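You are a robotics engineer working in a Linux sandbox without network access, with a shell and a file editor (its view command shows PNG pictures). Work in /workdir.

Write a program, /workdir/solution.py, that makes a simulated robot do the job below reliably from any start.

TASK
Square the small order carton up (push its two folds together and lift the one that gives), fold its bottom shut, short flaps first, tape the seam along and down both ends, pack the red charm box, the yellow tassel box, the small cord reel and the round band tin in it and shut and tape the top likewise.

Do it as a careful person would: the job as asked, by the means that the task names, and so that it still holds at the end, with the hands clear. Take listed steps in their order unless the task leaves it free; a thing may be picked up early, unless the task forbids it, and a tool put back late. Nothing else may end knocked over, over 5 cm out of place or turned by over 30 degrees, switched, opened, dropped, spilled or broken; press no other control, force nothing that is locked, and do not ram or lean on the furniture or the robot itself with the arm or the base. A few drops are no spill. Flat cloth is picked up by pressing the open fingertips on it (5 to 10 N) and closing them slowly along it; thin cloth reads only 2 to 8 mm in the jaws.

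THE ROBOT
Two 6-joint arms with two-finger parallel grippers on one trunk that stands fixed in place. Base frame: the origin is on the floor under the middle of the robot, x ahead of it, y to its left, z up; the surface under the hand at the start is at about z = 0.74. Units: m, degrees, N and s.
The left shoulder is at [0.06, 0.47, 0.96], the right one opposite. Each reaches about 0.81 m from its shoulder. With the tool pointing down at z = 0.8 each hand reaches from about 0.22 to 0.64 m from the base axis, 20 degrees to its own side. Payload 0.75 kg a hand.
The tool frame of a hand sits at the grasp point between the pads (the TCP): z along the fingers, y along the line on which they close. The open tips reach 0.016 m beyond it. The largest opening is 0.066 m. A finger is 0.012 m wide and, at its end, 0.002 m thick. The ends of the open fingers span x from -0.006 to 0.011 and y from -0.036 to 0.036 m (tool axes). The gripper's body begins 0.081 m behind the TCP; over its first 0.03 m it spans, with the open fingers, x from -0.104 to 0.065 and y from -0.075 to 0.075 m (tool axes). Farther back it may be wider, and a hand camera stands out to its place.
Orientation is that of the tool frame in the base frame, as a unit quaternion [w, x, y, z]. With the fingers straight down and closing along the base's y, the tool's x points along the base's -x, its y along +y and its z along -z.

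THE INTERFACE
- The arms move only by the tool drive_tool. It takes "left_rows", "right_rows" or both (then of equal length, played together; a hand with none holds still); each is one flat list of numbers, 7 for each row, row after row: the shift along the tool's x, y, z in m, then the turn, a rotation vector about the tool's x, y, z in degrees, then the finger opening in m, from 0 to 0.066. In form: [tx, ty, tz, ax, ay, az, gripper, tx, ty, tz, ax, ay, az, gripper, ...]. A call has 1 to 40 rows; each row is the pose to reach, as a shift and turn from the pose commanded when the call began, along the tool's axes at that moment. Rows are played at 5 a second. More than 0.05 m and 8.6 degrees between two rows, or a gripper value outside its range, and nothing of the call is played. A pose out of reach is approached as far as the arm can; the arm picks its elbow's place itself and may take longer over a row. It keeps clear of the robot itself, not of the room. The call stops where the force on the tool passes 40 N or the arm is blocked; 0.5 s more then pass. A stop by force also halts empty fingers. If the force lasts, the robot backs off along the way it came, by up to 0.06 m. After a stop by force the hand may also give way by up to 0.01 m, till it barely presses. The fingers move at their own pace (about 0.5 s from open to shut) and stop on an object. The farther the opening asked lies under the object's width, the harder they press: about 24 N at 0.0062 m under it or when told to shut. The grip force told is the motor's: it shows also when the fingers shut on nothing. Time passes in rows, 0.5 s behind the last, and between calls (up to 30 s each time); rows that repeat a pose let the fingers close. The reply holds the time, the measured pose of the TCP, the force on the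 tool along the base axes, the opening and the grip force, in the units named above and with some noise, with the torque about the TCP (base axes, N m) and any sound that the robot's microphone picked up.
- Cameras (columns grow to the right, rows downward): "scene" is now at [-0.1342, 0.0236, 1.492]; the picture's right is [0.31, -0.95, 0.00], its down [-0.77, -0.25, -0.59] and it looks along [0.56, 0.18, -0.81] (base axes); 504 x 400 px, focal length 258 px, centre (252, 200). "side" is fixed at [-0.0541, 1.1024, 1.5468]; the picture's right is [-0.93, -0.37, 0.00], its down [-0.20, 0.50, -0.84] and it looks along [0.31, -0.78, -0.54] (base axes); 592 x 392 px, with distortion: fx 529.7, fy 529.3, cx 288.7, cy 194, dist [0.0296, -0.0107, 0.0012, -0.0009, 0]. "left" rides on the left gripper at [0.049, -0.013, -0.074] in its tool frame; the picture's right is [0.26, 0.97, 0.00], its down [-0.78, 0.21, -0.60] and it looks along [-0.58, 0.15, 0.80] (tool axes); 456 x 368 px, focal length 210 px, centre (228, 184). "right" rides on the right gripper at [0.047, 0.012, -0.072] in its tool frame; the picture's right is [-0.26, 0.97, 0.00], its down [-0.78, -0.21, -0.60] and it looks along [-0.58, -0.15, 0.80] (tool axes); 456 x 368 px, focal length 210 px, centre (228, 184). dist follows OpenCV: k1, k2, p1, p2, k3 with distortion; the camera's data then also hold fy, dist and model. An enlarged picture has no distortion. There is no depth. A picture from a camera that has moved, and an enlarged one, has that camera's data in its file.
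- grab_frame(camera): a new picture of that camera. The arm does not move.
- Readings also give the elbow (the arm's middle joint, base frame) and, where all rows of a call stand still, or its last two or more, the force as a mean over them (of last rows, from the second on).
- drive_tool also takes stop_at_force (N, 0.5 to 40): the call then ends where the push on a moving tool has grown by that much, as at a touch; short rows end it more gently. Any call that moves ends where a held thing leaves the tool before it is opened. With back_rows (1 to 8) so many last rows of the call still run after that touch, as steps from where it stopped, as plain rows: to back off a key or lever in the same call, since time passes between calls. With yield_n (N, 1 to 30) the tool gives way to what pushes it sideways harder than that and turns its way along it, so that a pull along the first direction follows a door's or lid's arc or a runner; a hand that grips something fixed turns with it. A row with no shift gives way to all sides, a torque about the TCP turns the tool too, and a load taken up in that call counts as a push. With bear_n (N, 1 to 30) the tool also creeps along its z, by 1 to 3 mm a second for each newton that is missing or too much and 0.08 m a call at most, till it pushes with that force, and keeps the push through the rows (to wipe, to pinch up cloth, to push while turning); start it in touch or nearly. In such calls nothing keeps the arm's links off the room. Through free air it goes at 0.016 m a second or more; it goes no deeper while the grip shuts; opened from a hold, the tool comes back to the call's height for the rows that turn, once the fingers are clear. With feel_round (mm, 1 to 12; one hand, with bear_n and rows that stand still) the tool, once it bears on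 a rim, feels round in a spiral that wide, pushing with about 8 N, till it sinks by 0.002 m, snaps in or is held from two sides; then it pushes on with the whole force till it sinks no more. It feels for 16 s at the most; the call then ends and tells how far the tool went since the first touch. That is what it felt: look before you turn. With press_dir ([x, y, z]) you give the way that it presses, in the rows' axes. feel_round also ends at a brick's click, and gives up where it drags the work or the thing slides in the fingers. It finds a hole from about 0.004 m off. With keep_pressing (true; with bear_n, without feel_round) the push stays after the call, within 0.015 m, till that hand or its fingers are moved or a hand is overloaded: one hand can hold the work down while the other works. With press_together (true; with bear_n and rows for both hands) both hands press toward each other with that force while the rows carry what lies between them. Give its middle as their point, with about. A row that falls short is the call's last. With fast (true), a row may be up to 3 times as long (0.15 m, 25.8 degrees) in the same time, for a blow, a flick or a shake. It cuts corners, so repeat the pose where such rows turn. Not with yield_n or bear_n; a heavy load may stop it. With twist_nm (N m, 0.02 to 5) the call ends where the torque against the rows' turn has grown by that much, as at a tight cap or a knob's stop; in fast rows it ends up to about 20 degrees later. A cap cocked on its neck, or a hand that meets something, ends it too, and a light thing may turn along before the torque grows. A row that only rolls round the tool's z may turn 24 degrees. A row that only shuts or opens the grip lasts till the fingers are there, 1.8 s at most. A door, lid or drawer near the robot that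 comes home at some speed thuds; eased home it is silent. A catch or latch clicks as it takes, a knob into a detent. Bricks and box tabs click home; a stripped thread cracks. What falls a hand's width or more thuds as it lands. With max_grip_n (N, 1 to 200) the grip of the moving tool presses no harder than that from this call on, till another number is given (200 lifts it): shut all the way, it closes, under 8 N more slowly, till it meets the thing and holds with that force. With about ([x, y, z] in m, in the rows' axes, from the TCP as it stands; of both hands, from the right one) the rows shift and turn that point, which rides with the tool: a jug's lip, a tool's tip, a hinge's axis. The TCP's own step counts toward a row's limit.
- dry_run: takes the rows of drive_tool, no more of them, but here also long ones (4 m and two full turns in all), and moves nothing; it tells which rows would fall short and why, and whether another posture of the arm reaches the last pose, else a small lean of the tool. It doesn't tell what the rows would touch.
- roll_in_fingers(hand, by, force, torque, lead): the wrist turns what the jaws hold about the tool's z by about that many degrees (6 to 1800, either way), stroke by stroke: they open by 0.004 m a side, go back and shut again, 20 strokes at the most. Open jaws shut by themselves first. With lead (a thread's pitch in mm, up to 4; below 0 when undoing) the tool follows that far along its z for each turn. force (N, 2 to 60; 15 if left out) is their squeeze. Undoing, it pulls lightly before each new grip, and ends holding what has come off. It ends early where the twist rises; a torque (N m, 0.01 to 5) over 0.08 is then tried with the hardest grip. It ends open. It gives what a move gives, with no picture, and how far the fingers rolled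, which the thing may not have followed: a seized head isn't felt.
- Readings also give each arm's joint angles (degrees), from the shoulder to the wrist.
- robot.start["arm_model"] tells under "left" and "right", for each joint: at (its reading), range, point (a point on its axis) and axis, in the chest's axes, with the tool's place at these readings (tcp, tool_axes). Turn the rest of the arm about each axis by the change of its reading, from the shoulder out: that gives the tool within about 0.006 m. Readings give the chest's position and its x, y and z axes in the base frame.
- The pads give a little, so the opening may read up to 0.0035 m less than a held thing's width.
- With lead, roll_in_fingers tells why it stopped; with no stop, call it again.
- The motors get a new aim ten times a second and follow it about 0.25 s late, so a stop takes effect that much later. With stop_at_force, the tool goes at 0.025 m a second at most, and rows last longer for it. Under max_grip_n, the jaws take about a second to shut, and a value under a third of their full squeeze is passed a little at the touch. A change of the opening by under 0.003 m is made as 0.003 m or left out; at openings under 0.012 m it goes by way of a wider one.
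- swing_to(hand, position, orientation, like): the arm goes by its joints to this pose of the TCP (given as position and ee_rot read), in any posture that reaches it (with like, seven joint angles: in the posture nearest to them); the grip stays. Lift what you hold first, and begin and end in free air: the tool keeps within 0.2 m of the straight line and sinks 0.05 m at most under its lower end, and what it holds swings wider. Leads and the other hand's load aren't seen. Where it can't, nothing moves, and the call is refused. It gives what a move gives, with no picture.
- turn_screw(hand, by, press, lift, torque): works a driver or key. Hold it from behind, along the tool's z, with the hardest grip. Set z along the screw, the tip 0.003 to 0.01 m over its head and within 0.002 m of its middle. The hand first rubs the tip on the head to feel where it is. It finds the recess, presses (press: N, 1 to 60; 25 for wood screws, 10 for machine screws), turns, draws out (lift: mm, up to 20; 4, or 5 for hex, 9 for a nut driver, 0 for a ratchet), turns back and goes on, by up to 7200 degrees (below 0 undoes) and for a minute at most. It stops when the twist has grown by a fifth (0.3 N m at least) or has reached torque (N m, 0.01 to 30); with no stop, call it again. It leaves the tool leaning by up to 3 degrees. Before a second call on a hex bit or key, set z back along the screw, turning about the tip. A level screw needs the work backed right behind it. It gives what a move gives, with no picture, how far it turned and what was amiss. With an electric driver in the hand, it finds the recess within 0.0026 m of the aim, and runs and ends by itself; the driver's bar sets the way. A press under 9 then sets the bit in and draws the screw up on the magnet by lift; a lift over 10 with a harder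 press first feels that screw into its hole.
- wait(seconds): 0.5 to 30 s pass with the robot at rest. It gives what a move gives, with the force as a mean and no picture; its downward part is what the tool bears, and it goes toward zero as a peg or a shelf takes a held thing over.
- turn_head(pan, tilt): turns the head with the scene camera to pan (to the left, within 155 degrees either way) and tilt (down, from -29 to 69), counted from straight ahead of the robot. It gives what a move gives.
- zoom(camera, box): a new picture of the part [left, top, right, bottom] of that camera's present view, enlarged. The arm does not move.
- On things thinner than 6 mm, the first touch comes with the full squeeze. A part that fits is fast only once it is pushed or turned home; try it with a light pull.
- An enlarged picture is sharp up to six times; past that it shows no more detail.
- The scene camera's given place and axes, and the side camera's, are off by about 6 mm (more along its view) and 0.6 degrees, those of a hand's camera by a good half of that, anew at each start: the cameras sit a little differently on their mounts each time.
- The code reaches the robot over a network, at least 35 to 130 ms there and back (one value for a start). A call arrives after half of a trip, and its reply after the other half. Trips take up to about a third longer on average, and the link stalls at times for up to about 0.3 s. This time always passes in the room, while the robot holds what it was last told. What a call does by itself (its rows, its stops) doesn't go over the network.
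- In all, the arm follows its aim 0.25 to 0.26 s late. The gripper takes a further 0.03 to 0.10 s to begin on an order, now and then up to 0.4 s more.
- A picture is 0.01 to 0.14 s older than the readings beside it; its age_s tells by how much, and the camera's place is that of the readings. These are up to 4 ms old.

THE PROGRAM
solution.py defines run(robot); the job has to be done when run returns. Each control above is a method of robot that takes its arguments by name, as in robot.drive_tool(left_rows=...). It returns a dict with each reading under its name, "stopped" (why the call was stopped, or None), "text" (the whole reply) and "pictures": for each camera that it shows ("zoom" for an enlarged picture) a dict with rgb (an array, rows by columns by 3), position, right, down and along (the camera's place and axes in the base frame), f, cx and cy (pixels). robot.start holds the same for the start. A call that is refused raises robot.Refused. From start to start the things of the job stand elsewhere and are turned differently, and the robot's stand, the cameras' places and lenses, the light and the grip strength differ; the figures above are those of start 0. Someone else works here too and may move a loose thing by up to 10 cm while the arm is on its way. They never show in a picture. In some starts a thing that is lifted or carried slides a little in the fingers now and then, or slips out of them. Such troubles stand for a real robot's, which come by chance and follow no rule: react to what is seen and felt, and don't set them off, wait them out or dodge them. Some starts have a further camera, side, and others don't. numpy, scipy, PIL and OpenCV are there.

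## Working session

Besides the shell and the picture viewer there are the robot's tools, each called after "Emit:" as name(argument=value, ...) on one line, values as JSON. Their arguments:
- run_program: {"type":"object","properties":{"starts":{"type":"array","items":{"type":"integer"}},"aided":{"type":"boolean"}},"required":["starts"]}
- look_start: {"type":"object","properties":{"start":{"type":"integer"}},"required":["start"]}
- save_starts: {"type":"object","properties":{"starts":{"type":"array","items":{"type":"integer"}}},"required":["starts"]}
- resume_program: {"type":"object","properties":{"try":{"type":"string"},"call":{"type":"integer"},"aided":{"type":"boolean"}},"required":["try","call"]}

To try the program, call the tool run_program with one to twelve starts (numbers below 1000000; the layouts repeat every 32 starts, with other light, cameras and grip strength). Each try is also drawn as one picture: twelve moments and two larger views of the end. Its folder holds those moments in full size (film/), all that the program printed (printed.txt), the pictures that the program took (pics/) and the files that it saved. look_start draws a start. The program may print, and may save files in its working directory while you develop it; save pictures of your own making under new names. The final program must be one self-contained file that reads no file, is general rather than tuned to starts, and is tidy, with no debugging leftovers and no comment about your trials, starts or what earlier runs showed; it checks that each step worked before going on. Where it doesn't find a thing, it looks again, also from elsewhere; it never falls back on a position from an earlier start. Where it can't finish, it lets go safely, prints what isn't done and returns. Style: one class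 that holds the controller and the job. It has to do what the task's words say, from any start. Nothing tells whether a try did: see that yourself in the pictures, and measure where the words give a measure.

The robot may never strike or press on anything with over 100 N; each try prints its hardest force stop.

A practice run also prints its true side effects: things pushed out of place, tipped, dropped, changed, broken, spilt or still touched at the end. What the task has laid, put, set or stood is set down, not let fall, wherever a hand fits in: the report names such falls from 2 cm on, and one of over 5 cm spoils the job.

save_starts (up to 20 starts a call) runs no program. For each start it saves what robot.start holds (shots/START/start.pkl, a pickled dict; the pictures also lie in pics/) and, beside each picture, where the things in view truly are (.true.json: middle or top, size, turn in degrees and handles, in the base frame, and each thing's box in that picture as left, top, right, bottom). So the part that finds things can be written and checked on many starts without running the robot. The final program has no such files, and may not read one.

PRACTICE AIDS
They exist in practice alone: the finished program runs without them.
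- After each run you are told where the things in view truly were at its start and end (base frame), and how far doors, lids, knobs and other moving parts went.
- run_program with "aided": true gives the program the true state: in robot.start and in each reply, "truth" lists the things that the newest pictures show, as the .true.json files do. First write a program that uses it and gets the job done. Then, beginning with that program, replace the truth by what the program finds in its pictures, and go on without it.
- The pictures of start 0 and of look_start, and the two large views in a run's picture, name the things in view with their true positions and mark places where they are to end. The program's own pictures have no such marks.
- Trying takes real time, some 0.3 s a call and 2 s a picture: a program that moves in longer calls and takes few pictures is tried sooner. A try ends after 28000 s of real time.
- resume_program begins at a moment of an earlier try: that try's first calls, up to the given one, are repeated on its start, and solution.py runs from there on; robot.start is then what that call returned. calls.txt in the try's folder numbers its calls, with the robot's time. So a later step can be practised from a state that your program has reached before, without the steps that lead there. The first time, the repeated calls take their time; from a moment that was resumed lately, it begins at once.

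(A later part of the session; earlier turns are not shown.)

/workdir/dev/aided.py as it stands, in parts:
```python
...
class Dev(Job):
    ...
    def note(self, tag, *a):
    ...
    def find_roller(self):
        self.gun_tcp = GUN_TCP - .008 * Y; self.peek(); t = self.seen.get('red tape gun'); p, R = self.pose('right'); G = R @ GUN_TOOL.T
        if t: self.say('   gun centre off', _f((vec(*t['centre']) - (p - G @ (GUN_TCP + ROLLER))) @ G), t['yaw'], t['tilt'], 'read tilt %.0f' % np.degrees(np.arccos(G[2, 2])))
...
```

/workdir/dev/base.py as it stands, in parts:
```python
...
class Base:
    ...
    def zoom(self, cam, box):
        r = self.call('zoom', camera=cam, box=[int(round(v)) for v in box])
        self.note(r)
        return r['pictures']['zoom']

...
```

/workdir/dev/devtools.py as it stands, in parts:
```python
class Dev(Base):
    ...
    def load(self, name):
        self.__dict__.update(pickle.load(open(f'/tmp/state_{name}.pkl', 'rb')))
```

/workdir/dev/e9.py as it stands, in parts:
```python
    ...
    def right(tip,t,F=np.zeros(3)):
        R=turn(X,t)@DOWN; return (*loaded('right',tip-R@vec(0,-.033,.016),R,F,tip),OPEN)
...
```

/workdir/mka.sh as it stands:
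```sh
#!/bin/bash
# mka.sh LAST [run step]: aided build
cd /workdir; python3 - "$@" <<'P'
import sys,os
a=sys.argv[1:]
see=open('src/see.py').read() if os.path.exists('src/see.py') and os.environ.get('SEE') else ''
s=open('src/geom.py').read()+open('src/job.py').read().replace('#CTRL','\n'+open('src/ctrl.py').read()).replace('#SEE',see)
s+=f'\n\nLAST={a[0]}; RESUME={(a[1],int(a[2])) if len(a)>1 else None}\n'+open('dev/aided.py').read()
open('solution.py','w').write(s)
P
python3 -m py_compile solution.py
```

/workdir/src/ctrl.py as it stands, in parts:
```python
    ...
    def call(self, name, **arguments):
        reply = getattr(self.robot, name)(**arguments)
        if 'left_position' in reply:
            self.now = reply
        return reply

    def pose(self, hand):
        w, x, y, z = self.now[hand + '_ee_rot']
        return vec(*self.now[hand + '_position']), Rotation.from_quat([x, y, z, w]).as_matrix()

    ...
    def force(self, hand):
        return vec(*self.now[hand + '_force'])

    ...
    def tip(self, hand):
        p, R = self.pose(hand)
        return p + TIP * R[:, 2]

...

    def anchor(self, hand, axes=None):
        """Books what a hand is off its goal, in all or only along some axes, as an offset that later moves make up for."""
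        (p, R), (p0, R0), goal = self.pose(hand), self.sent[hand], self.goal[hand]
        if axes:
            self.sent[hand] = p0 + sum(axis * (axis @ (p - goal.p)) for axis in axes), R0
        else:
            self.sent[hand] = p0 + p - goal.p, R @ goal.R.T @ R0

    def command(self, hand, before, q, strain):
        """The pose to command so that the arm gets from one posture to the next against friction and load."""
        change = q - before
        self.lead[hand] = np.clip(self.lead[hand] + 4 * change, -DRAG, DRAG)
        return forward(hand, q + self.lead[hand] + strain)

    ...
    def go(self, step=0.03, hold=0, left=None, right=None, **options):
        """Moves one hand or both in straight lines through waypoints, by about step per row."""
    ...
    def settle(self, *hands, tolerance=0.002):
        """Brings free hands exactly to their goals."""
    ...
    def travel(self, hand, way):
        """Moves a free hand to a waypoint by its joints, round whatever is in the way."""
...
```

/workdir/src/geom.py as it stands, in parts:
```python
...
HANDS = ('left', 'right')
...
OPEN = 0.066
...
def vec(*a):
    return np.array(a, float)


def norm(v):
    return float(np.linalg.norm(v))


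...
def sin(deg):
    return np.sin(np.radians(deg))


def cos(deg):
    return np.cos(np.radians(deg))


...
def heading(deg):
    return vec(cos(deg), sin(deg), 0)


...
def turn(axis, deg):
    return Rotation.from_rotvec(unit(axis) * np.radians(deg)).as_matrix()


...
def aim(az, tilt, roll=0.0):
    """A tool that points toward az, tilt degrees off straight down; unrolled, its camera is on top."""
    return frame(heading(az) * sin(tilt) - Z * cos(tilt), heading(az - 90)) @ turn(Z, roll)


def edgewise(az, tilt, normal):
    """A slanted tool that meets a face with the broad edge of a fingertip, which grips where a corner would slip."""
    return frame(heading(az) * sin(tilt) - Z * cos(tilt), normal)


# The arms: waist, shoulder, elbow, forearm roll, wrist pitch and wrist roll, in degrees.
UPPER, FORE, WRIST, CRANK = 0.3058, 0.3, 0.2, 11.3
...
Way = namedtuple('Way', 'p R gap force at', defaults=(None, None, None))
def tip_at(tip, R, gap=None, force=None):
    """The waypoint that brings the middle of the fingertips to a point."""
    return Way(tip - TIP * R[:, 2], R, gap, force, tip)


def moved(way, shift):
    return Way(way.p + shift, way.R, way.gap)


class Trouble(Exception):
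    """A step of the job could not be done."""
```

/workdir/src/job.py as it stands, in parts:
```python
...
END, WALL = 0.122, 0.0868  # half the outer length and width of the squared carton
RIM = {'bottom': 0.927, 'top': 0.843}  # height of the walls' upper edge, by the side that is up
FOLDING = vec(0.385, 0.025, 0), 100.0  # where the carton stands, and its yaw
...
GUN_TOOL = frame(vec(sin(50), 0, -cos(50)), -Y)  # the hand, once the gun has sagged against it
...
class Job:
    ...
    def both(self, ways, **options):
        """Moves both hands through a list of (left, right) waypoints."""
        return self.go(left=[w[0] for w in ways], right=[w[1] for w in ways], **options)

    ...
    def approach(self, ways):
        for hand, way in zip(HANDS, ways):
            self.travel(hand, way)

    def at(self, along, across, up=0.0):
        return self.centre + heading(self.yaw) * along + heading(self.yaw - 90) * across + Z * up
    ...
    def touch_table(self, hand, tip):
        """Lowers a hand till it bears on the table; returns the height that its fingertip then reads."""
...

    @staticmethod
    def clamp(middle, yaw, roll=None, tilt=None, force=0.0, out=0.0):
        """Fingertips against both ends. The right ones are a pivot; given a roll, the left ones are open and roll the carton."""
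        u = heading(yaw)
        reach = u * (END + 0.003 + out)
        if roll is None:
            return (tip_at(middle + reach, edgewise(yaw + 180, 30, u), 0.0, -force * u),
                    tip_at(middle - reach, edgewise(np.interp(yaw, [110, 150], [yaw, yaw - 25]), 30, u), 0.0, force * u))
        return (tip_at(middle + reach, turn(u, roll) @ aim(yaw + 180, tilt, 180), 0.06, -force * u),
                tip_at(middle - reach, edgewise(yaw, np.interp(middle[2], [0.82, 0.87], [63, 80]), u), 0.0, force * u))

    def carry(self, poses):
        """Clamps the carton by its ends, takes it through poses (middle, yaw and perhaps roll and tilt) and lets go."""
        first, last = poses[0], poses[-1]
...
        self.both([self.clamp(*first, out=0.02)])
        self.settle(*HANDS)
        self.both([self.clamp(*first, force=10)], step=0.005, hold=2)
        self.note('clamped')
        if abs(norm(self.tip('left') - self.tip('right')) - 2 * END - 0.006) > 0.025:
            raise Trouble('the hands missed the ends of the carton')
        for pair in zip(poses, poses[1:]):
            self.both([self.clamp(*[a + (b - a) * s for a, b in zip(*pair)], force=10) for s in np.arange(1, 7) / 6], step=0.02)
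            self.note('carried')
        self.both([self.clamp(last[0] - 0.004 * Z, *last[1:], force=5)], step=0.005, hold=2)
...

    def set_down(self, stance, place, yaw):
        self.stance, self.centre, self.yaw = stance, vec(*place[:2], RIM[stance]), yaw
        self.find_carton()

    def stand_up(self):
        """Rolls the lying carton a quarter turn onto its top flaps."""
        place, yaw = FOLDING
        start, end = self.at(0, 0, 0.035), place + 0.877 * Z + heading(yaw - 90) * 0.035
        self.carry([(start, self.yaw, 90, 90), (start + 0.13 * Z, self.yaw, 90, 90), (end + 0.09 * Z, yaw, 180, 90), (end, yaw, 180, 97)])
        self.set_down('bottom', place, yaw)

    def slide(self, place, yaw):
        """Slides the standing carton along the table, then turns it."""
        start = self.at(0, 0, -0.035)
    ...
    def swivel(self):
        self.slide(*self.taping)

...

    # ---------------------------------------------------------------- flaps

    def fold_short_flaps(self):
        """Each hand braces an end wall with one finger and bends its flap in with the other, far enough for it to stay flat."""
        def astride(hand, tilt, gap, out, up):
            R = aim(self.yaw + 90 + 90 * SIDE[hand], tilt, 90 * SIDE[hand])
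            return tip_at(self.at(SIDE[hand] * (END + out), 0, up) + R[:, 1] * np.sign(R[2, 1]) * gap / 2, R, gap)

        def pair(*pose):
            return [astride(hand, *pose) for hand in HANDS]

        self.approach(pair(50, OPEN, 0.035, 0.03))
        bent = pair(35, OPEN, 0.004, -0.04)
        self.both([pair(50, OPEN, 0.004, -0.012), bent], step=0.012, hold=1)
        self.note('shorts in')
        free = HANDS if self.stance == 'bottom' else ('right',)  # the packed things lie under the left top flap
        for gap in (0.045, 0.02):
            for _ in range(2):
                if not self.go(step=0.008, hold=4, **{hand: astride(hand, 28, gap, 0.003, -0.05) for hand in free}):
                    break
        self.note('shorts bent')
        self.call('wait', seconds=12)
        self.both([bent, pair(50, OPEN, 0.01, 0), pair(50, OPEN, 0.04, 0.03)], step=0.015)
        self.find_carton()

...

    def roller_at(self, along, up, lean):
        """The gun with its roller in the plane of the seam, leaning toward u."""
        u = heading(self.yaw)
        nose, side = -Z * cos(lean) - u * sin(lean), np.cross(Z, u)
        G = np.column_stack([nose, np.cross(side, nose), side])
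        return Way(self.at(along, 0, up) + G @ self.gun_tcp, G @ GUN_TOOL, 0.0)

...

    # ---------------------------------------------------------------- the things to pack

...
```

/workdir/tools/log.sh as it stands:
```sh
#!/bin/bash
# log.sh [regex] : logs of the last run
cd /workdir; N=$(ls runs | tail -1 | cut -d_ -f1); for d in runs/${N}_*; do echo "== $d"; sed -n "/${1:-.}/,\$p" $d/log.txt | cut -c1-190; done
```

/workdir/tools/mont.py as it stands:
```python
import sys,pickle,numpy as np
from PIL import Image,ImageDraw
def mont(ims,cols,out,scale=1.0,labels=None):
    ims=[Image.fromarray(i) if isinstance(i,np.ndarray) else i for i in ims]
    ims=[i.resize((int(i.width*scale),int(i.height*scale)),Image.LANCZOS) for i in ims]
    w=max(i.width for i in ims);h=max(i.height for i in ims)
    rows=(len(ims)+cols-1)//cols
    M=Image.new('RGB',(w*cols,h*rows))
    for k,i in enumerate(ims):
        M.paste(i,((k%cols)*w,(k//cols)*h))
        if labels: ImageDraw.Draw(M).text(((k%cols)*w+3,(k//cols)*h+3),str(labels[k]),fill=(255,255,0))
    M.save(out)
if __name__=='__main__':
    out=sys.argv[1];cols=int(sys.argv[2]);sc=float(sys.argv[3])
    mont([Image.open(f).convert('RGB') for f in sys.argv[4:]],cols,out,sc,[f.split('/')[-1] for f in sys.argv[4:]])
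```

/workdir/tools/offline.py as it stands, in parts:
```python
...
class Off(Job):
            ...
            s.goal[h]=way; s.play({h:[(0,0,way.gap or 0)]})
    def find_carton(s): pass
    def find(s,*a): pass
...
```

Emit:
resume_program(try="055_start0", call=138, aided=true)

```text
start 0: the program ran to its end; ended at 369 s after 39 calls; force stops 2, the hardest at 44 N; side effects: order carton back bottom is still touched; order carton front bottom is still touched; picture: runs/058_start0/film.png
truly, at the start (base frame, m): small order carton middle [0.432, 0.135, 0.742], turned -90.0 degrees; red charm box middle [0.384, 0.394, 0.758], turned -149.0 degrees; small order carton inside top [0.387, 0.135, 0.828], turned -90.0 degrees; yellow tassel box middle [0.562, 0.394, 0.756], turned 148.0 degrees; small cord reel middle [0.285, -0.196, 0.759], turned 19.0 degrees; round band tin middle [0.524, -0.213, 0.755], turned 101.0 degrees; small order carton left bottom flap middle [0.342, 0.17, 0.749], turned to 0.0 degrees (shut 90.0, open 0.0); small order carton left wall middle [0.432, 0.17, 0.749], turned to 2.0 degrees (shut 90.0, open 0.0); small order carton front bottom flap middle [0.338, 0.135, 0.742], turned to 0.0 degrees (shut 90.0, open 0.0); small order carton back bottom flap middle [0.338, -0.035, 0.752], turned to 0.0 degrees (shut 90.0, open 0.0); small order carton left top flap middle [0.522, 0.17, 0.749], turned to 0.0 degrees (shut 90.0, open 0.0); small order carton back wall middle [0.432, -0.035, 0.752], turned to 178.0 degrees (shut 90.0, open 0.0); small order carton front top flap middle [0.526, 0.135, 0.742], turned to 0.0 degrees (shut 90.0, open 0.0); small order carton back top flap middle [0.526, -0.035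, 0.752], turned to 0.0 degrees (shut 90.0, open 0.0)
truly, at the end (base frame, m): small order carton middle [0.286, -0.126, 0.872], turned -24.0 degrees; red charm box middle [0.384, 0.394, 0.758], turned -149.0 degrees; small order carton inside top [0.319, -0.049, 0.921], turned -24.0 degrees; yellow tassel box middle [0.562, 0.394, 0.756], turned 148.0 degrees; small cord reel middle [0.284, -0.469, 0.759], turned -3.0 degrees; round band tin middle [0.582, -0.199, 0.755], turned 116.0 degrees; small order carton left bottom flap middle [0.248, -0.018, 0.918], turned to 95.6 degrees (shut 90.0, open 0.0); small order carton left wall middle [0.21, 0.002, 0.876], turned to 89.3 degrees (shut 90.0, open 0.0); small order carton front bottom flap middle [0.298, -0.098, 0.95], turned to 53.5 degrees (shut 90.0, open 0.0); small order carton back bottom flap middle [0.338, -0.01, 0.936], turned to 80.5 degrees (shut 90.0, open 0.0); small order carton right wall middle [0.433, -0.096, 0.877], turned to 89.3 degrees (shut 90.0, open 0.0); small order carton back wall middle [0.357, 0.032, 0.881], turned to 90.7 degrees (shut 90.0, open 0.0); small order carton right bottom flap middle [0.393, -0.08, 0.919], turned to 96.0 degrees (shut 90.0, open 0.0); small order carton right top flap middle [0.434, -0.091, 0.787], turned to 1.4 degrees (shut 90.0, open 0.0); small order carton left top flap middle [0.212, 0.006, 0.786], turned to 0.2 degrees (shut 90.0, open 0.0); small order carton back top flap middle [0.36, 0.037, 0.787], turned to -1.3 degrees (shut 90.0, open 0.0)
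truly, parts that move: small order carton left bottom flap turns from 90 (shut) to 0 (open) degrees: 0 at the start, 0 to 96.2 on the way, 95.6 at the end; small order carton left wall turns from 90 (shut) to 0 (open) degrees: 2 at the start, 2 to 92.1 on the way, 89.3 at the end; small order carton front bottom flap turns from 90 (shut) to 0 (open) degrees: 0 at the start, 0 to 90.7 on the way, 53.5 at the end; small order carton back bottom flap turns from 90 (shut) to 0 (open) degrees: 0 at the start, 0 to 90.6 on the way, 80.5 at the end; small order carton left top flap turns from 90 (shut) to 0 (open) degrees: 0 at the start, 0 to 0.2 on the way, 0.2 at the end; small order carton back wall turns from 90 (shut) to 0 (open) degrees: 178 at the start, 87.9 to 178 on the way, 90.7 at the end; small order carton front top flap turns from 90 (shut) to 0 (open) degrees: 0 at the start, -1.5 to 20.2 on the way, 18.1 at the end; small order carton back top flap turns from 90 (shut) to 0 (open) degrees: 0 at the start, -2.8 to 2.7 on the way, -1.3 at the end
```

```bash
cd /workdir && tools/log.sh | head -48
```

```text
== runs/058_start0
## 10 tape the bottom @138
   gun centre off -2,1,-1 -40.0 88 read tilt 89
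[143] roll (-0.134, -0.06) read(-134,-8,-67) F(-6,4,-3) g21.8 gun(-2,2,-1) t90/90 | wall89 L96 N90 F91 R96 d(0,0) yaw150 z876 t90
[145] roll (-0.134, -0.015) read(-119,-5,-33) F(-6,4,-5) g22.8 gun(-2,4,-1) t89/89 | wall89 L96 N90 F91 R96 d(0,0) yaw150 z876 t90 rip
[147] roll (-0.112, 0.014) read(-103,-7,-8) F(-10,5,-2) g24.8 gun(-4,8,-1) t85/89 | wall89 L96 N90 F91 R96 d(1,-2) yaw150 z877 t90 rip
[149] roll (-0.08, 0.014) read(-103,-3,-19) F(-10,2,0) g24.8 gun(-4,8,-1) t85/90 | wall89 L96 N90 F91 R96 d(0,-1) yaw150 z877 t90
[151] roll (-0.025, 0.014) read(-73,1,-26) F(-13,5,-0) g32.2 gun(-7,17,-1) t73/90 | wall90 L96 N90 F91 R96 d(5,-11) yaw147 z876 t90
[156] roll (0.05, 0.014) read(-30,-3,-58) F(-16,6,-0) g23.6 gun(3,7,5) t86/90 | wall92 R96 F90 N83 L96 d(95,17) yaw156 z876 t90 snap
   STOP 157 stopped in row 3 (right hand): the arm was blocked; the commanded pose is now the measured one
[158] roll (0.11, 0.014) read(-43,-11,-59) F(-6,0,-3) g22.2 gun(12,7,12) t82/89 | wall92 R96 F90 N71 L96 d(96,18) yaw156 z876 t90
[162] roll (0.134, -0.015) read(-52,29,-67) F(0,-4,21) g28.8 gun(-0,24,17) t66/89 | wall91 F83 N90 L96 d(97,20) yaw157 z876 t90
   STOP 163 stopped in row 5 (right hand): the force on the tool passed its limit at 44 N (the readings are from
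[164] roll (0.134, -0.06) read(-55,32,-60) F(-1,-2,2) g26.8 gun(1,22,18) t70/91 | wall91 F82 N91 L96 d(97,19) yaw157 z876 t90
[166] roll (0, 0) read(141,-3,86) F(0,1,-5) g18.6 gun(-2,3,45) t60/91 | wall92 F80 N54 L96 d(95,19) yaw156 z876 t90
## 11 put the tape gun back @167
## 12 turn the carton over @172
   STOP 176 stopped in row 1 (left hand): the force on the tool passed its limit at 41 N (the readings are from 
FAILED Trouble('dev: force stops') ['turn_over:543', 'slide:534', 'carry:508', 'settle:311', 'go:302', 'play:275', 'call:868']
[177|369] end : L e(-16,-18,38) F(1,2,5) g0 R e(1,-3,-4) F(-4,-2,-1) g0 | wall89 L96 N54 F80 R96 d(75,-17) yaw156 z872 t87
```

```bash
cd /workdir
python3 - <<'P'
s=open('src/job.py').read()
a=s.index("    def roller_at"); b=s.index("    # ---------------------------------------------------------------- the things to pack")
s=s[:a]+'''    def roller_at(self, along, up, lean, force=(0, 0)):
        """The gun with its roller in the plane of the seam, leaning toward u and pushing with a force along u and up."""
        u = heading(self.yaw)
        nose, side = -Z * cos(lean) - u * sin(lean), np.cross(Z, u)
        G = np.column_stack([nose, np.cross(side, nose), side])
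        roller = self.at(along, 0, up)
        return Way(roller + G @ self.gun_tcp, G @ GUN_TOOL, 0.0, force[0] * u + force[1] * Z, roller)

    def roll(self, *poses):
        """Takes the roller through poses; returns whether tape was heard coming off the roll."""
        self.go(step=0.01, hold=1, right=[self.roller_at(*pose) for pose in poses])
        self.note('roll', poses[-1][:2])
        return 'heard: rip' in self.now['text']

    def tape(self):
        """Lays the tape up the far end, along the seam and down the near end, then draws the gun away to part it."""
        self.travel('right', self.roller_at(-0.15, 0.04, 5))
        self.find_roller()
        self.go(right=[self.roller_at(-0.152, 0, 0), self.roller_at(-0.15, -0.06, -5)])
        self.settle('right')
        self.roll((-0.134, -0.06, -5, (7, 0)), (-0.134, 0, -3, (7, 0)), (-0.134, 0.02, 0, (3, 0)), (-0.13, 0.04, 3), (-0.106, 0.036, 3))
        self.settle('right')
        self.roll((-0.106, 0.008, 0))
        self.roll((-0.106, 0.014, 0, (0, -8)), (-0.025, 0.014, 0, (2, -8)))
        edge = tip_at(self.at(0, 0.075, 0.003), aim(-88, 38, 180), 0.0, -12 * Z)
        self.go(left=moved(self.goal['left'], 0.05 * Z + 0.02 * heading(self.yaw)))
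        self.travel('left', moved(edge, 0.035 * Z))
        self.go(step=0.01, hold=1, left=edge)
        self.roll(*[(along, 0.014, lean, (2, -8)) for along, lean in ((0, 5), (0.05, 12), (0.112, 20))])
        self.roll((0.135, 0.02, 30), (0.148, 0.012, 54), (0.145, -0.008, 56))
        self.roll((0.134, -0.012, 56, (-7, 0)), (0.134, -0.06, 56, (-7, 0)))
        self.roll((0.15, -0.04, 54), (0.155, 0.03, 50), (0.135, 0.1, 45))
        self.go(left=moved(edge, 0.06 * Z))

'''+s[b:]
open('src/job.py','w').write(s)
s=open('src/ctrl.py').read()
a=s.index("    def anchor"); b=s.index("    def command")
s=s[:a]+'''    def anchor(self, hand):
        """Books what a free hand is off its goal as an offset, which later moves make up for."""
        (p, R), (p0, R0), goal = self.pose(hand), self.sent[hand], self.goal[hand]
        self.sent[hand] = p0 + p - goal.p, R @ goal.R.T @ R0

'''+s[b:]
open('src/ctrl.py','w').write(s)
P
./mka.sh 99 055_start0 10
```

```text
(no output)
```

Emit:
resume_program(try="055_start0", call=138, aided=true)

```text
start 0: the program ran to its end; ended at 763 s after 240 calls; force stops 1, the hardest at 52 N; side effects: none; picture: runs/059_start0/film.png
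truly, at the start (base frame, m): small order carton middle [0.432, 0.135, 0.742], turned -90.0 degrees; red charm box middle [0.384, 0.394, 0.758], turned -149.0 degrees; small order carton inside top [0.387, 0.135, 0.828], turned -90.0 degrees; yellow tassel box middle [0.562, 0.394, 0.756], turned 148.0 degrees; small cord reel middle [0.285, -0.196, 0.759], turned 19.0 degrees; round band tin middle [0.524, -0.213, 0.755], turned 101.0 degrees; small order carton left bottom flap middle [0.342, 0.17, 0.749], turned to 0.0 degrees (shut 90.0, open 0.0); small order carton left wall middle [0.432, 0.17, 0.749], turned to 2.0 degrees (shut 90.0, open 0.0); small order carton front bottom flap middle [0.338, 0.135, 0.742], turned to 0.0 degrees (shut 90.0, open 0.0); small order carton back bottom flap middle [0.338, -0.035, 0.752], turned to 0.0 degrees (shut 90.0, open 0.0); small order carton left top flap middle [0.522, 0.17, 0.749], turned to 0.0 degrees (shut 90.0, open 0.0); small order carton back wall middle [0.432, -0.035, 0.752], turned to 178.0 degrees (shut 90.0, open 0.0); small order carton front top flap middle [0.526, 0.135, 0.742], turned to 0.0 degrees (shut 90.0, open 0.0); small order carton back top flap middle [0.526, -0.035, 0.752], turned to 0.0 degrees (shut 90.0, open 0.0)
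truly, at the end (base frame, m): small order carton middle [0.377, 0.083, 0.792], turned -39.0 degrees; red charm box middle [0.29, 0.014, 0.764], turned -43.0 degrees; small order carton inside top [0.322, 0.016, 0.748], turned -39.0 degrees; yellow tassel box middle [0.362, 0.041, 0.763], turned -40.0 degrees; small cord reel middle [0.36, -0.086, 0.774], turned 51.0 degrees; round band tin middle [0.332, -0.065, 0.774], turned -128.0 degrees; small order carton front top flap middle [0.377, 0.082, 0.886], turned to 1.3 degrees (shut 90.0, open 0.0); small order carton left top flap middle [0.224, 0.097, 0.882], turned to -8.7 degrees (shut 90.0, open 0.0); red tape gun middle [0.48, -0.338, 0.769], turned 8.0 degrees; small order carton back top flap middle [0.263, -0.06, 0.885], turned to -13.1 degrees (shut 90.0, open 0.0); small order carton right top flap middle [0.396, -0.044, 0.872], turned to 40.1 degrees (shut 90.0, open 0.0)
truly, parts that move: small order carton left bottom flap turns from 90 (shut) to 0 (open) degrees: 0 at the start, 0 to 96.2 on the way, 89.7 at the end; small order carton left wall turns from 90 (shut) to 0 (open) degrees: 2 at the start, 2 to 89.3 on the way, 89.3 at the end; small order carton front bottom flap turns from 90 (shut) to 0 (open) degrees: 0 at the start, 0 to 90.5 on the way, 90 at the end; small order carton back bottom flap turns from 90 (shut) to 0 (open) degrees: 0 at the start, 0 to 90.6 on the way, 90 at the end; small order carton left top flap turns from 90 (shut) to 0 (open) degrees: 0 at the start, -16.4 to 17.2 on the way, -8.7 at the end; small order carton back wall turns from 90 (shut) to 0 (open) degrees: 178 at the start, 90.7 to 178 on the way, 90.7 at the end; small order carton front top flap turns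 from 90 (shut) to 0 (open) degrees: 0 at the start, -3.6 to 3.5 on the way, 1.3 at the end; small order carton back top flap turns from 90 (shut) to 0 (open) degrees: 0 at the start, -76.5 to 5.3 on the way, -13.1 at the end
```

```bash
cd /workdir && tools/log.sh | head -70
```

```text
== runs/059_start0
## 10 tape the bottom @138
   gun centre off -2,1,-0 -39.0 89 read tilt 89
[143] roll (-0.106, 0.036) read(-108,0,30) F(-2,4,-2) g21.8 gun(0,1,-1) t89/89 | wall89 L96 N90 F91 R96 d(0,0) yaw150 z876 t90 rip
[146] roll (-0.106, 0.008) read(-105,3,16) F(0,-0,-2) g21.8 gun(1,1,-1) t90/91 | wall89 L96 N90 F91 R96 d(0,0) yaw150 z876 t90 rip
[148] roll (-0.025, 0.014) read(-17,-3,16) F(-2,4,1) g21.8 gun(0,2,-1) t89/90 | wall89 L96 N90 F91 R96 d(0,0) yaw150 z876 t90 rip, rip
[153] roll (0.112, 0.014) read(138,-10,5) F(-1,-2,-4) g21.8 gun(0,1,-1) t88/89 | wall89 F91 L96 N90 d(-1,-3) yaw150 z876 t90 rip, rip, rip
[155] roll (0.145, -0.008) read(143,1,-10) F(0,0,-3) g21.8 gun(-0,1,-0) t89/91 | wall89 F90 L96 R96 N90 d(-1,-3) yaw150 z876 t90
[157] roll (0.134, -0.06) read(124,3,-53) F(4,1,-2) g23.4 gun(3,-3,1) t91/92 | wall89 F90 L96 R96 N90 d(-1,-3) yaw150 z876 t90 rip
[159] roll (0.135, 0.1) read(142,-3,95) F(1,1,-5) g23.2 gun(3,-4,1) t89/91 | wall89 F90 L96 R96 N90 d(-1,-3) yaw150 z876 t90 snap
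## 11 put the tape gun back @160
## 12 turn the carton over @165
[171|348] clamped : L e(1,1,-3) F(-12,10,4) g0 R e(-1,-0,2) F(15,-3,-1) g0 | wall89 R96 L96 N90 F90 d(2,-6) yaw151 z876 t90
[173|350] carried : L e(-0,-1,-3) F(-9,2,2) g0 R e(-1,-0,8) F(4,-6,-1) g0 | wall89 R96 L96 N90 F90 d(1,-5) yaw151 z879 t90
[175|353] carried : L e(-10,-5,-1) F(-6,12,4) g0 R e(5,-4,6) F(6,-10,-2) g0 | wall89 L96 R96 N90 F90 d(1,-6) yaw103 z878 t90
[178]   carton wall89 L96 R96 N90 F90 d(39,14) yaw108 z888 t90
[185|368] clamped : L e(-9,-4,-0) F(-8,14,4) g60 R e(9,-5,1) F(8,-10,-3) g0 | wall89 R96 L96 F90 N90 d(-2,-20) yaw102 z877 t90
[187|370] carried : L e(-15,-6,-6) F(-4,7,-3) g60 R e(7,-4,2) F(8,-8,-2) g0 | wall89 L96 R96 F90 N90 d(-1,-24) yaw103 z942 t89
[189|372] carried : L e(-12,-7,-3) F(-4,8,-2) g60 R e(14,-8,4) F(7,-9,-2) g0 | wall89 R96 L96 F90 N90 d(53,-19) yaw96 z981 t90
[191|377] carried : L e(-7,-1,-3) F(-2,11,-4) g60 R e(11,-6,6) F(5,-10,1) g0 | wall89 R95 L94 N90 N90 d(63,54) yaw108 z867 t7
[193|381] carried : L e(5,7,-2) F(-0,14,-0) g60 R e(9,-8,2) F(2,-13,-3) g0 | wall89 L93 N90 F90 d(45,170) yaw107 z932 t88
[195|384] carried : L e(5,2,5) F(-3,12,8) g60 R e(8,0,6) F(-1,-10,1) g0 | wall89 L93 R94 F90 N90 d(21,134) yaw93 z792 t90
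[198]   carton wall89 L-0 R0 F1 N2 d(1,-32) yaw93 z792 t90
## 13 open the top wide @198
[203|405] flared : L e(2,1,1) F(-6,1,1) g66 R e(12,-4,0) F(4,0,5) g0 | wall89 N-74 F-3 L-0 R0 d(0,0) yaw93 z792 t90
[207]   carton wall89 F2 N-44 L-0 R0 d(6,13) yaw94 z792 t90
## 14 pack the yellow tassel box @207
[215|437] at tassel: L e(-1,1,1) F(1,0,0) g66 item-tcp(-3,2,12) t0
[218|441] gripped tassel: L e(-1,1,1) F(0,1,4) g46 item-tcp(-2,4,11) t0
[220]   carton wall89 L-0 F2 R0 d(0,0) yaw94 z792 t90
[225|456] placed tassel: L e(4,0,1) F(-1,1,3) g44 item-tcp(-11,-1,7) t29
   inside  tassel(22,43,-79) y3 t1 wall89 F2 L-0 N-44 R0 d(0,0) yaw94 z792 t90
## 15 pack the red charm box @228
[235|469] at charm: L e(1,1,0) F(0,-1,1) g66 item-tcp(-1,0,9) t0
[238|472] gripped charm: L e(-2,1,-1) F(-2,0,5) g51 item-tcp(1,2,8) t0
[240]   carton wall89 L-0 F2 R0 d(0,0) yaw94 z792 t90
[246|485] placed charm: L e(-0,0,2) F(-1,1,1) g51 item-tcp(-2,-1,9) t6
   inside  tassel(22,43,-79) y3 t1 charm(27,-31,-78) y1 t3 wall89 N-44 L-0 F2 R0 d(0,0) yaw94 z792 t90
## 16 pack the round band tin @249
[258|501] at band: R e(2,0,3) F(-2,-2,0) g66 item-tcp(10,-0,12) t0
[261|505] gripped band: R e(5,1,3) F(-1,-1,3) g52 item-tcp(11,-1,11) t0
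[263]   carton  R0 F2 L-0 d(0,0) yaw94 z792 t90
[267|515] placed band: R e(0,2,6) F(-2,-2,6) g52 item-tcp(14,-0,11) t0
   inside  tassel(22,43,-79) y3 t0 charm(28,-31,-78) y1 t0 band(57,-27,-45) y-62 t0 wall89 L-0 N-44 F2 R0 d(0,0) yaw94 z792 t90
## 17 pack the small cord reel @270
[277|530] at cord: R e(3,-2,-1) F(-1,1,1) g66 item-tcp(3,4,6) t0
[280|534] gripped cord: R e(3,-3,-1) F(-3,-0,3) g53 item-tcp(2,-1,6) t0
[282]   carton wall89 L-0 R0 d(0,0) yaw94 z792 t90
[286|545] placed cord: R e(2,-0,1) F(-0,-0,3) g53 item-tcp(5,0,6) t1
   inside  tassel(22,43,-79) y3 t0 charm(26,-31,-78) y2 t3 band(53,-28,-43) y-60 t3 cord(-2,-26,-43) y-63 t3 wall89 N-44 F2 R0 L-0 d(0,0) yaw94 z792 t90
## 18 fold the short top flaps @289
[293|560] shorts in : L e(3,-2,11) F(-8,7,19) g65 R e(4,1,9) F(-4,-4,12) g66 | wall89 L4 R4 F2 d(0,0) yaw94 z792 t90
[296|564] shorts bent : L e(4,-3,11) F(-8,6,18) g66 R e(5,19,31) F(-0,4,24) g65 | wall89 R9 L5 F2 d(0,0) yaw94 z792 t90
[299]   carton wall89 L-6 R-2 F2 N-44 d(-0,1) yaw94 z792 t90
## 19 fold the near top flap @299
[303|594] held : L e(8,6,3) F(1,1,-1) g50 R e(7,-0,-2) F(1,-2,1) g0 | wall89 L2 N-44 F1 R-0 d(-42,7) yaw83 z792 t90
[305|599] near down : L e(-1,0,0) F(0,-0,-2) g50 R e(-14,-1,-15) F(-1,-3,0) g0 | wall89 L2 N-29 F1 R-0 d(-68,39) yaw72 z792 t90
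[309]   carton wall89 N-35 L2 R-0 F1 d(-68,39) yaw72 z792 t90
## 20 turn the carton for taping the top @309
[315|631] clamped : L e(-4,1,-3) F(-2,17,5) g0 R e(-0,-2,2) F(-10,-18,11) g0 | wall89 R12 L15 F1 N-35 d(-1,-1) yaw72 z792 t90
[317|633] carried : L e(4,7,-3) F(3,12,1) g0 R e(-3,6,2) F(0,-6,0) g0 | wall89 R12 L14 F1 N-35 d(-33,-4) yaw70 z792 t90
[319|636] carried : L e(3,10,-7) F(-8,11,0) g0 R e(-5,2,4) F(-1,-10,5) g0 | wall89 R14 L13 F1 N-35 d(-35,-9) yaw147 z797 t91
[322]   carton wall89 R16 L9 F1 N-35 d(24,20) yaw148 z824 t91
## 21 fold the far top flap @322
[326|656] far down : L e(56,48,-1) F(4,16,11) g0 R e(2,-0,1) F(-3,-6,4) g0 | wall89 N0 F2 R4 L2 d(59,4) yaw146 z792 t90
[329]   carton wall89 F2 N-11 R4 L2 d(53,18) yaw140 z793 t90
## 22 hold the top shut @329
[333|680] tent : L e(2,-1,2) F(0,-1,15) g45 R e(0,0,1) F(1,1,-2) g0 | wall89 L0 N-12 F1 R4 d(0,0) yaw140 z792 t90
[334]   carton wall89 L0 N-12 F1 R4 d(0,0) yaw140 z792 t90
## 23 take the tape gun @334
```

```bash
cd /workdir/runs/059_start0; python3 - <<'P'
import pickle
d=pickle.load(open('st19.pkl','rb'))
for n,t in d['T'].items():
    if 'top flap' in n or 'wall' in n: print(n,t['centre'],t['size'],t.get('pivot'),t['now'])
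P
grep -c zoom calls.txt; F=($(ls pics/*zoom.png)); awk '$4=="zoom"||$4=="grab_frame"{n++; if($1==159||$1==166||$1==289||$1==293) print $1,n}' <(sed -n '139,$p' calls.txt); python3 ../../tools/mont.py ../../view/a.png 3 0.9 ${F[9]} $(python3 - <<'P'
import glob
z=[int(l.split()[0]) for l in open('calls.txt') if l.split()[3]=='zoom' and int(l.split()[0])>138]; F=sorted(glob.glob('pics/*zoom.png'))
print(F[z.index(289)],F[z.index(293)])
P
)
```

```text
116
159 8
289 49
293 50Traceback (most recent call last):
  File "<stdin>", line 4, in <module>
KeyError: 'size'
```

View /workdir/view/a.png

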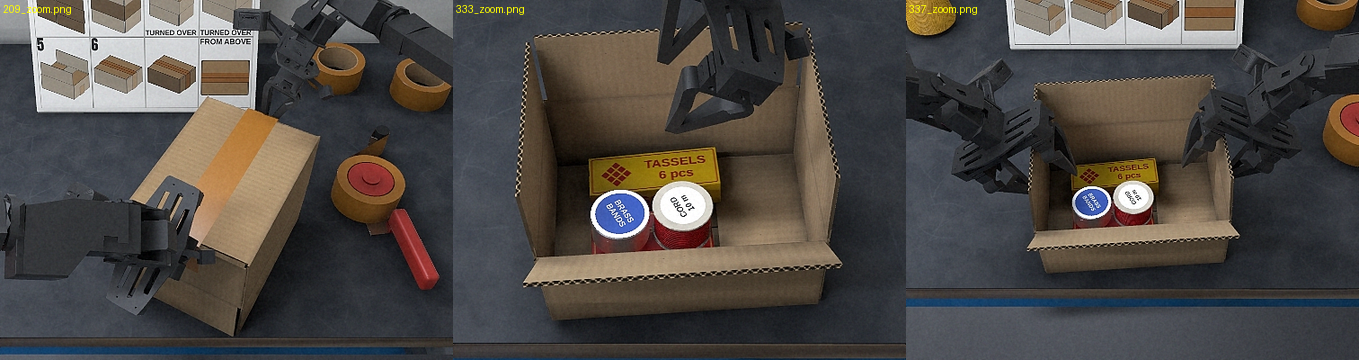

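```bash
cd /workdir; cat > tools/pics.py <<'P'
"""pics.py run scale cols call [call..]: montage of the pictures taken at these calls"""
import sys,glob,os,subprocess
run=glob.glob(f'runs/{sys.argv[1]}*')[0]; calls=[l.split() for l in open(run+'/calls.txt')]
z=[int(c[0]) for c in calls if c[3] in('zoom','grab_frame')]
F=sorted(f for f in glob.glob(run+'/pics/*.png') if not f.split('/')[-1].startswith('000'))
zf=[f for f in F if 'zoom' in f]; zz=[int(c[0]) for c in calls if c[3]=='zoom'][-len(zf):]
subprocess.run(['python3','tools/mont.py','view/a.png',sys.argv[3],sys.argv[2]]+[zf[min(range(len(zz)),key=lambda i:abs(zz[i]-int(c)))] for c in sys.argv[4:]],check=True); print('ok')
P
python3 tools/pics.py 059 0.9 3 175 178 198
```

```text
ok
```

View /workdir/view/a.png

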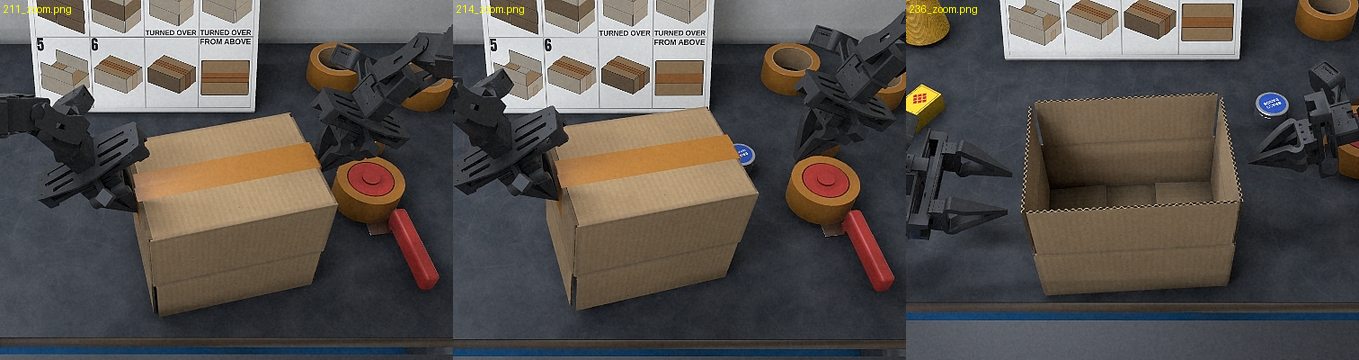

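```bash
cd /workdir
python3 - <<'P'
s=open('src/job.py').read()
a=s.index("    @staticmethod\n    def clamp"); b=s.index("    # ---------------------------------------------------------------- flaps")
s=s[:a]+'''    @staticmethod
    def clamp(middle, yaw, roll, left_tilt, right_tilt, force=0.0, out=0.0):
        """Fingertips against both ends: the open left ones steer the carton, and the shut right ones are its pivot."""
        u = heading(yaw)
        reach = u * (END + 0.003 + out)
        return (tip_at(middle + reach, turn(u, roll) @ aim(yaw + 180, left_tilt, 180), 0.06, -force * u),
                tip_at(middle - reach, edgewise(yaw, right_tilt, u), 0.0, force * u))

    def carry(self, force, poses):
        """Clamps the carton by its ends, takes it through poses of the clamp and lets go."""
        first, last = poses[0], poses[-1]
        self.approach(self.clamp(first[0] + 0.03 * Z, *first[1:], out=0.035))
        self.both([self.clamp(*first, out=0.02)])
        self.settle(*HANDS)
        self.both([self.clamp(*first, force=force)], step=0.005, hold=2)
        self.note('clamped')
        if abs(norm(self.tip('left') - self.tip('right')) - 2 * END - 0.006) > 0.025:
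            raise Trouble('the hands missed the ends of the carton')
        for pair in zip(poses, poses[1:]):
            self.both([self.clamp(*[a + (b - a) * s for a, b in zip(*pair)], force=force) for s in np.arange(1, 7) / 6], step=0.02)
            self.note('carried')
        self.both([self.clamp(last[0] - 0.004 * Z, *last[1:], force=5)], step=0.005, hold=2)
        self.both([self.clamp(*last, out=0.01), self.clamp(*last, out=0.03), self.clamp(last[0] + 0.03 * Z, *last[1:], out=0.035)], step=0.012)

    def set_down(self, stance, place, yaw):
        self.stance, self.centre, self.yaw = stance, vec(*place[:2], RIM[stance]), yaw
        self.find_carton()

    def stand_up(self):
        """Rolls the lying carton a quarter turn onto its top flaps."""
        place, yaw = FOLDING
        start, end = self.at(0, 0, 0.035), place + 0.877 * Z + heading(yaw - 90) * 0.035
        self.carry(10, [(start, self.yaw, 90, 90, 78), (start + 0.13 * Z, self.yaw, 90, 90, 82),
                        (end + 0.09 * Z, yaw, 180, 90, 82), (end, yaw, 180, 97, 80)])
        self.set_down('bottom', place, yaw)

    def slide(self, place, yaw):
        """Slides the standing carton along the table, then turns it."""
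        def pose(centre, yaw):
            return vec(*centre[:2], RIM[self.stance] - 0.025) - heading(yaw - 90) * 0.025, yaw, 180, 118, 15

        self.carry(8, [pose(self.centre, self.yaw), pose(place, self.yaw), pose(place, yaw)])
        self.set_down(self.stance, place, yaw)

    def swivel(self):
        self.slide(*self.taping)

    def turn_over(self):
        """Turns the carton from its top flaps onto its taped bottom."""
        place, yaw = FOLDING
        self.slide(self.taping[0], yaw)
        start, high = self.at(0, 0, -0.073), place + 0.96 * Z
        self.carry(10, [(start, self.yaw, 180, 100, 75), (start + 0.07 * Z, self.yaw, 180, 95, 80), (high, yaw, 180, 90, 80),
                        (high, yaw, 90, 90, 80), (high, yaw - 5, 0, 90, 80), (place + 0.816 * Z, yaw - 5, 0, 79, 63)])
        self.set_down('top', place, yaw - 5)

'''+s[b:]
s=s.replace("self.approach(pair(50, OPEN, 0.035, 0.03))","self.approach(pair(50, OPEN, 0.06, 0))")
s=s.replace("self.both([pair(50, OPEN, 0.004, -0.012), bent], step=0.012, hold=1)","self.both([pair(50, OPEN, 0.04, -0.005), pair(50, OPEN, 0.004, -0.015), bent], step=0.012, hold=1)")
open('src/job.py','w').write(s)
P
python3 - <<'P'
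import numpy as np
exec(open('/workdir/src/geom.py').read())
R=turn(heading(100),180)@aim(280,100,180); print(R.round(2)[:,2], R.round(2)[:,0]); R=turn(heading(100),0)@aim(280,79,180); print(R.round(2)[:,2], R.round(2)[:,0])
P
python3 tools/offline.py 0 7 24 3 | grep -E 'slide|turn_o|short|\('
```

```text
[ 0.17 -0.97 -0.17] [ 0.03 -0.17  0.98]
[ 0.17 -0.97 -0.19] [-0.03  0.19 -0.98]
f:make_room r plat=9(0)
```

```bash
cd /workdir && sed -i 's/yaw, 180, 118, 15/yaw, 0, 62, 15/' src/job.py && python3 tools/offline.py 0 7 24 3 | tail -12;  ./mka.sh 99 059_start0 18
```

```text
0 TROUBLE the left hand did not get down to the table ['square', 'touch_table'] flat
7 TROUBLE the left hand did not get down to the table ['square', 'touch_table'] flat
24 TROUBLE the left hand did not get down to the table ['square', 'touch_table'] flat
3 TROUBLE the left hand did not get down to the table ['square', 'touch_table'] flat
0:c24 0:b4 7:b3 24:c8 24:t4 3:b10
f:make_room r plat=9(0)
```

Emit:
resume_program(try="059_start0", call=289, aided=true)

```text
start 0: the program ran to its end; ended at 771 s after 94 calls; force stops 0; side effects: none; picture: runs/060_start0/film.png
truly, at the start (base frame, m): small order carton middle [0.432, 0.135, 0.742], turned -90.0 degrees; red charm box middle [0.384, 0.394, 0.758], turned -149.0 degrees; small order carton inside top [0.387, 0.135, 0.828], turned -90.0 degrees; yellow tassel box middle [0.562, 0.394, 0.756], turned 148.0 degrees; small cord reel middle [0.285, -0.196, 0.759], turned 19.0 degrees; round band tin middle [0.524, -0.213, 0.755], turned 101.0 degrees; small order carton left bottom flap middle [0.342, 0.17, 0.749], turned to 0.0 degrees (shut 90.0, open 0.0); small order carton left wall middle [0.432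, 0.17, 0.749], turned to 2.0 degrees (shut 90.0, open 0.0); small order carton front bottom flap middle [0.338, 0.135, 0.742], turned to 0.0 degrees (shut 90.0, open 0.0); small order carton back bottom flap middle [0.338, -0.035, 0.752], turned to 0.0 degrees (shut 90.0, open 0.0); small order carton left top flap middle [0.522, 0.17, 0.749], turned to 0.0 degrees (shut 90.0, open 0.0); small order carton back wall middle [0.432, -0.035, 0.752], turned to 178.0 degrees (shut 90.0, open 0.0); small order carton front top flap middle [0.526, 0.135, 0.742], turned to 0.0 degrees (shut 90.0, open 0.0); small order carton back top flap middle [0.526, -0.035, 0.752], turned to 0.0 degrees (shut 90.0, open 0.0)
truly, at the end (base frame, m): small order carton middle [0.457, 0.028, 0.792], turned -41.0 degrees; red charm box middle [0.362, -0.043, 0.765], turned -39.0 degrees; yellow tassel box middle [0.414, 0.012, 0.763], turned -38.0 degrees; red tape gun middle [0.476, -0.341, 0.769], turned 8.0 degrees; small order carton back top flap middle [0.373, -0.072, 0.843], turned to 90.2 degrees (shut 90.0, open 0.0); small order carton back wall middle [0.345, -0.105, 0.792], turned to 90.7 degrees (shut 90.0, open 0.0); small order carton right top flap middle [0.461, -0.09, 0.834], turned to 96.3 degrees (shut 90.0, open 0.0)
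truly, parts that move: small order carton left bottom flap turns from 90 (shut) to 0 (open) degrees: 0 at the start, 0 to 96.2 on the way, 89.7 at the end; small order carton left wall turns from 90 (shut) to 0 (open) degrees: 2 at the start, 2 to 89.3 on the way, 89.3 at the end; small order carton front bottom flap turns from 90 (shut) to 0 (open) degrees: 0 at the start, 0 to 90.5 on the way, 90 at the end; small order carton back bottom flap turns from 90 (shut) to 0 (open) degrees: 0 at the start, 0 to 90.6 on the way, 90 at the end; small order carton left top flap turns from 90 (shut) to 0 (open) degrees: 0 at the start, -0.2 to 104.7 on the way, 90 at the end; small order carton back wall turns from 90 (shut) to 0 (open) degrees: 178 at the start, 90.7 to 178 on the way, 90.7 at the end; small order carton front top flap turns from 90 (shut) to 0 (open) degrees: 0 at the start, -3.6 to 90.3 on the way, 90.3 at the end; small order carton back top flap turns from 90 (shut) to 0 (open) degrees: 0 at the start, -76.5 to 90.6 on the way, 90.2 at the end
```

```bash
cd /workdir && tools/log.sh | head -36
```

```text
== runs/060_start0
## 18 fold the short top flaps @289
[293|562] shorts in : L e(8,5,4) F(-2,3,5) g66 R e(12,-4,6) F(1,-2,5) g66 | wall89 L89 R83 F2 d(0,0) yaw94 z792 t90
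   STOP 295 stopped in row 4 (right hand): the held thing left the tool; the commanded pose is now the measured 
[297|567] shorts bent : L e(7,4,4) F(-0,1,3) g66 R e(1,1,1) F(-1,-1,1) g22 | wall89 R158 L89 F2 d(0,0) yaw94 z792 t90
[300]   carton wall89 L52 R97 F2 N-44 d(0,0) yaw94 z792 t90
## 19 fold the near top flap @300
[304|597] held : L e(5,-2,6) F(4,-3,3) g51 R e(3,0,-3) F(1,-1,1) g0 | wall89 L104 N-44 F2 R96 d(0,0) yaw94 z792 t90
[306|602] near down : L e(4,-0,6) F(4,-3,2) g49 R e(2,-1,-2) F(-1,-8,9) g0 | wall89 L105 N91 F2 R96 d(1,-1) yaw94 z792 t90
[310]   carton wall89 N52 L87 F2 R96 d(1,-1) yaw94 z792 t90
## 20 turn the carton for taping the top @310
[315|632] clamped : L e(2,3,1) F(-2,10,1) g60 R e(-2,-0,3) F(-6,-17,9) g0 | wall89 R96 L87 N52 F1 d(3,1) yaw95 z792 t90
[317|634] carried : L e(6,10,-1) F(-2,13,1) g60 R e(-5,6,3) F(2,-4,1) g0 | wall89 R96 L87 N52 F1 d(-93,23) yaw94 z792 t90
   TEXT 318 left hand out of reach, approached as far as the arm can: row 9 (row 9: the arm would meet the robot's body; short by 0.036 m and 
[319|636] carried : L e(0,0,0) F(5,14,1) g57 R e(0,0,0) F(2,-8,-0) g0 | wall89 R96 L87 N52 F1 d(-90,35) yaw130 z792 t90
   TEXT 320 left hand out of reach, approached as far as the arm can: row 1 (row 1: the arm would meet the robot's body; short by 0.031 m and 
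   TEXT 321 left hand out of reach, approached as far as the arm can: row 1 (row 1: the arm would meet the robot's body; short by 0.033 m and 
[322]   carton wall89 R96 L87 N52 F1 d(-3,19) yaw131 z792 t90
## 21 fold the far top flap @322
[326|655] far down : L e(6,6,2) F(3,2,15) g0 R e(-1,-0,-0) F(-4,-5,2) g0 | wall89 F90 N51 L90 R96 d(29,-0) yaw134 z792 t90
[329]   carton wall89 F52 N51 L88 R96 d(29,-0) yaw134 z792 t90
## 22 hold the top shut @329
[333|680] tent : L e(1,2,-0) F(2,-3,7) g45 R e(-0,0,1) F(0,1,-1) g0 | wall89 L90 N90 F90 R96 d(0,0) yaw134 z792 t90
[334]   carton wall89 L90 N90 F90 R96 d(0,0) yaw134 z792 t90
## 23 take the tape gun @334
   moved tape gun 4,-1,0
[345|692] gun gripped : L e(1,2,-0) F(3,-4,10) g45 R e(-0,-1,-2) F(-1,-1,5) g22 | wall89 L90 N90 F90 R96 d(0,0) yaw134 z792 t90
## 24 tape the top @346
   gun centre off 1,2,3 -65.0 87 read tilt 89
[353] roll (-0.106, 0.036) read(-105,-4,33) F(-1,4,-3) g21.8 gun(3,2,3) t88/90 | wall89 L90 N90 F90 R96 d(0,0) yaw134 z792 t90 rip, snap, rip, rip
[357] roll (-0.106, 0.008) read(-105,10,19) F(-1,0,0) g21.8 gun(3,2,3) t90/91 | wall89 L90 N90 F90 R96 d(0,0) yaw134 z792 t90
[359] roll (-0.025, 0.014) read(-16,1,19) F(1,-3,-1) g21.8 gun(3,2,3) t89/90 | wall89 L90 N90 F90 R96 d(0,0) yaw134 z792 t90 rip, rip
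[364] roll (0.112, 0.014) read(135,-5,9) F(-0,-2,-4) g21.8 gun(5,-0,4) t88/90 | wall89 F90 L90 R96 N90 d(0,0) yaw134 z792 t90 rip, rip, rip
[366] roll (0.145, -0.008) read(109,-49,-44) F(1,-4,-4) g25.8 gun(4,-10,12) t93/88 | wall89 F90 L90 R96 N90 d(-5,2) yaw136 z792 t90 snap
[368] roll (0.134, -0.06) read(91,-32,-36) F(3,-4,-3) g28.4 gun(3,-14,18) t95/90 | wall89 F90 L90 R96 N90 d(-10,7) yaw139 z792 t90
[370] roll (0.135, 0.1) read(73,-50,39) F(0,0,-5) g22.8 gun(6,-4,10) t83/83 | wall89 F90 L90 R96 N90 d(-10,7) yaw139 z792 t90
```

```bash
cd /workdir && python3 - <<'P'
s=open('src/job.py').read()
s=s.replace("def clamp(middle, yaw, roll, left_tilt, right_tilt, force=0.0, out=0.0):","def clamp(middle, yaw, roll, left_tilt, right_tilt, force=0.0, out=0.0):")
s=s.replace("tip_at(middle - reach, edgewise(yaw, right_tilt, u), 0.0, force * u))","tip_at(middle - reach, aim(yaw, right_tilt, -90 if right_tilt > 45 else 180), 0.0, force * u))")
s=s.replace("RIM[self.stance] - 0.025) - heading(yaw - 90) * 0.025, yaw, 0, 62, 15","RIM[self.stance] - 0.02) - heading(yaw - 90) * 0.02, yaw, 0, 6, 6")
open('src/job.py','w').write(s)
s=open('src/geom.py').read()
a=s.index("def edgewise"); b=s.index("# The arms: waist")
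s=s[:a]+s[b:]
open('src/geom.py','w').write(s)
s=open('tools/offline.py').read()
s=s.replace("    def find_carton(s): pass","    def touch_table(s,*a): return 0.0\n    def find_carton(s): pass")
open('tools/offline.py','w').write(s)
P
grep -n edgewise src/*.py; python3 tools/offline.py 0 7 24 3 | tail -22
```

```text
0:c24 0:b4 7:b3 24:c8 24:t4 3:b10
f:make_room r plat=9(0)
f:square l char=9(7)
l:stand_up l char=7(3)
b:tape r q3=-4(7)[93,45,24,-59,103,1] leaf=8(7)
b:return_gun/t r q3=-11(7)[94,40,17,-60,104,2]
b:turn_over l char=-9(7)
b:turn_over r tape=8(0)
t:pick r plat=9(0)
t:tape r leaf=8(7)
```

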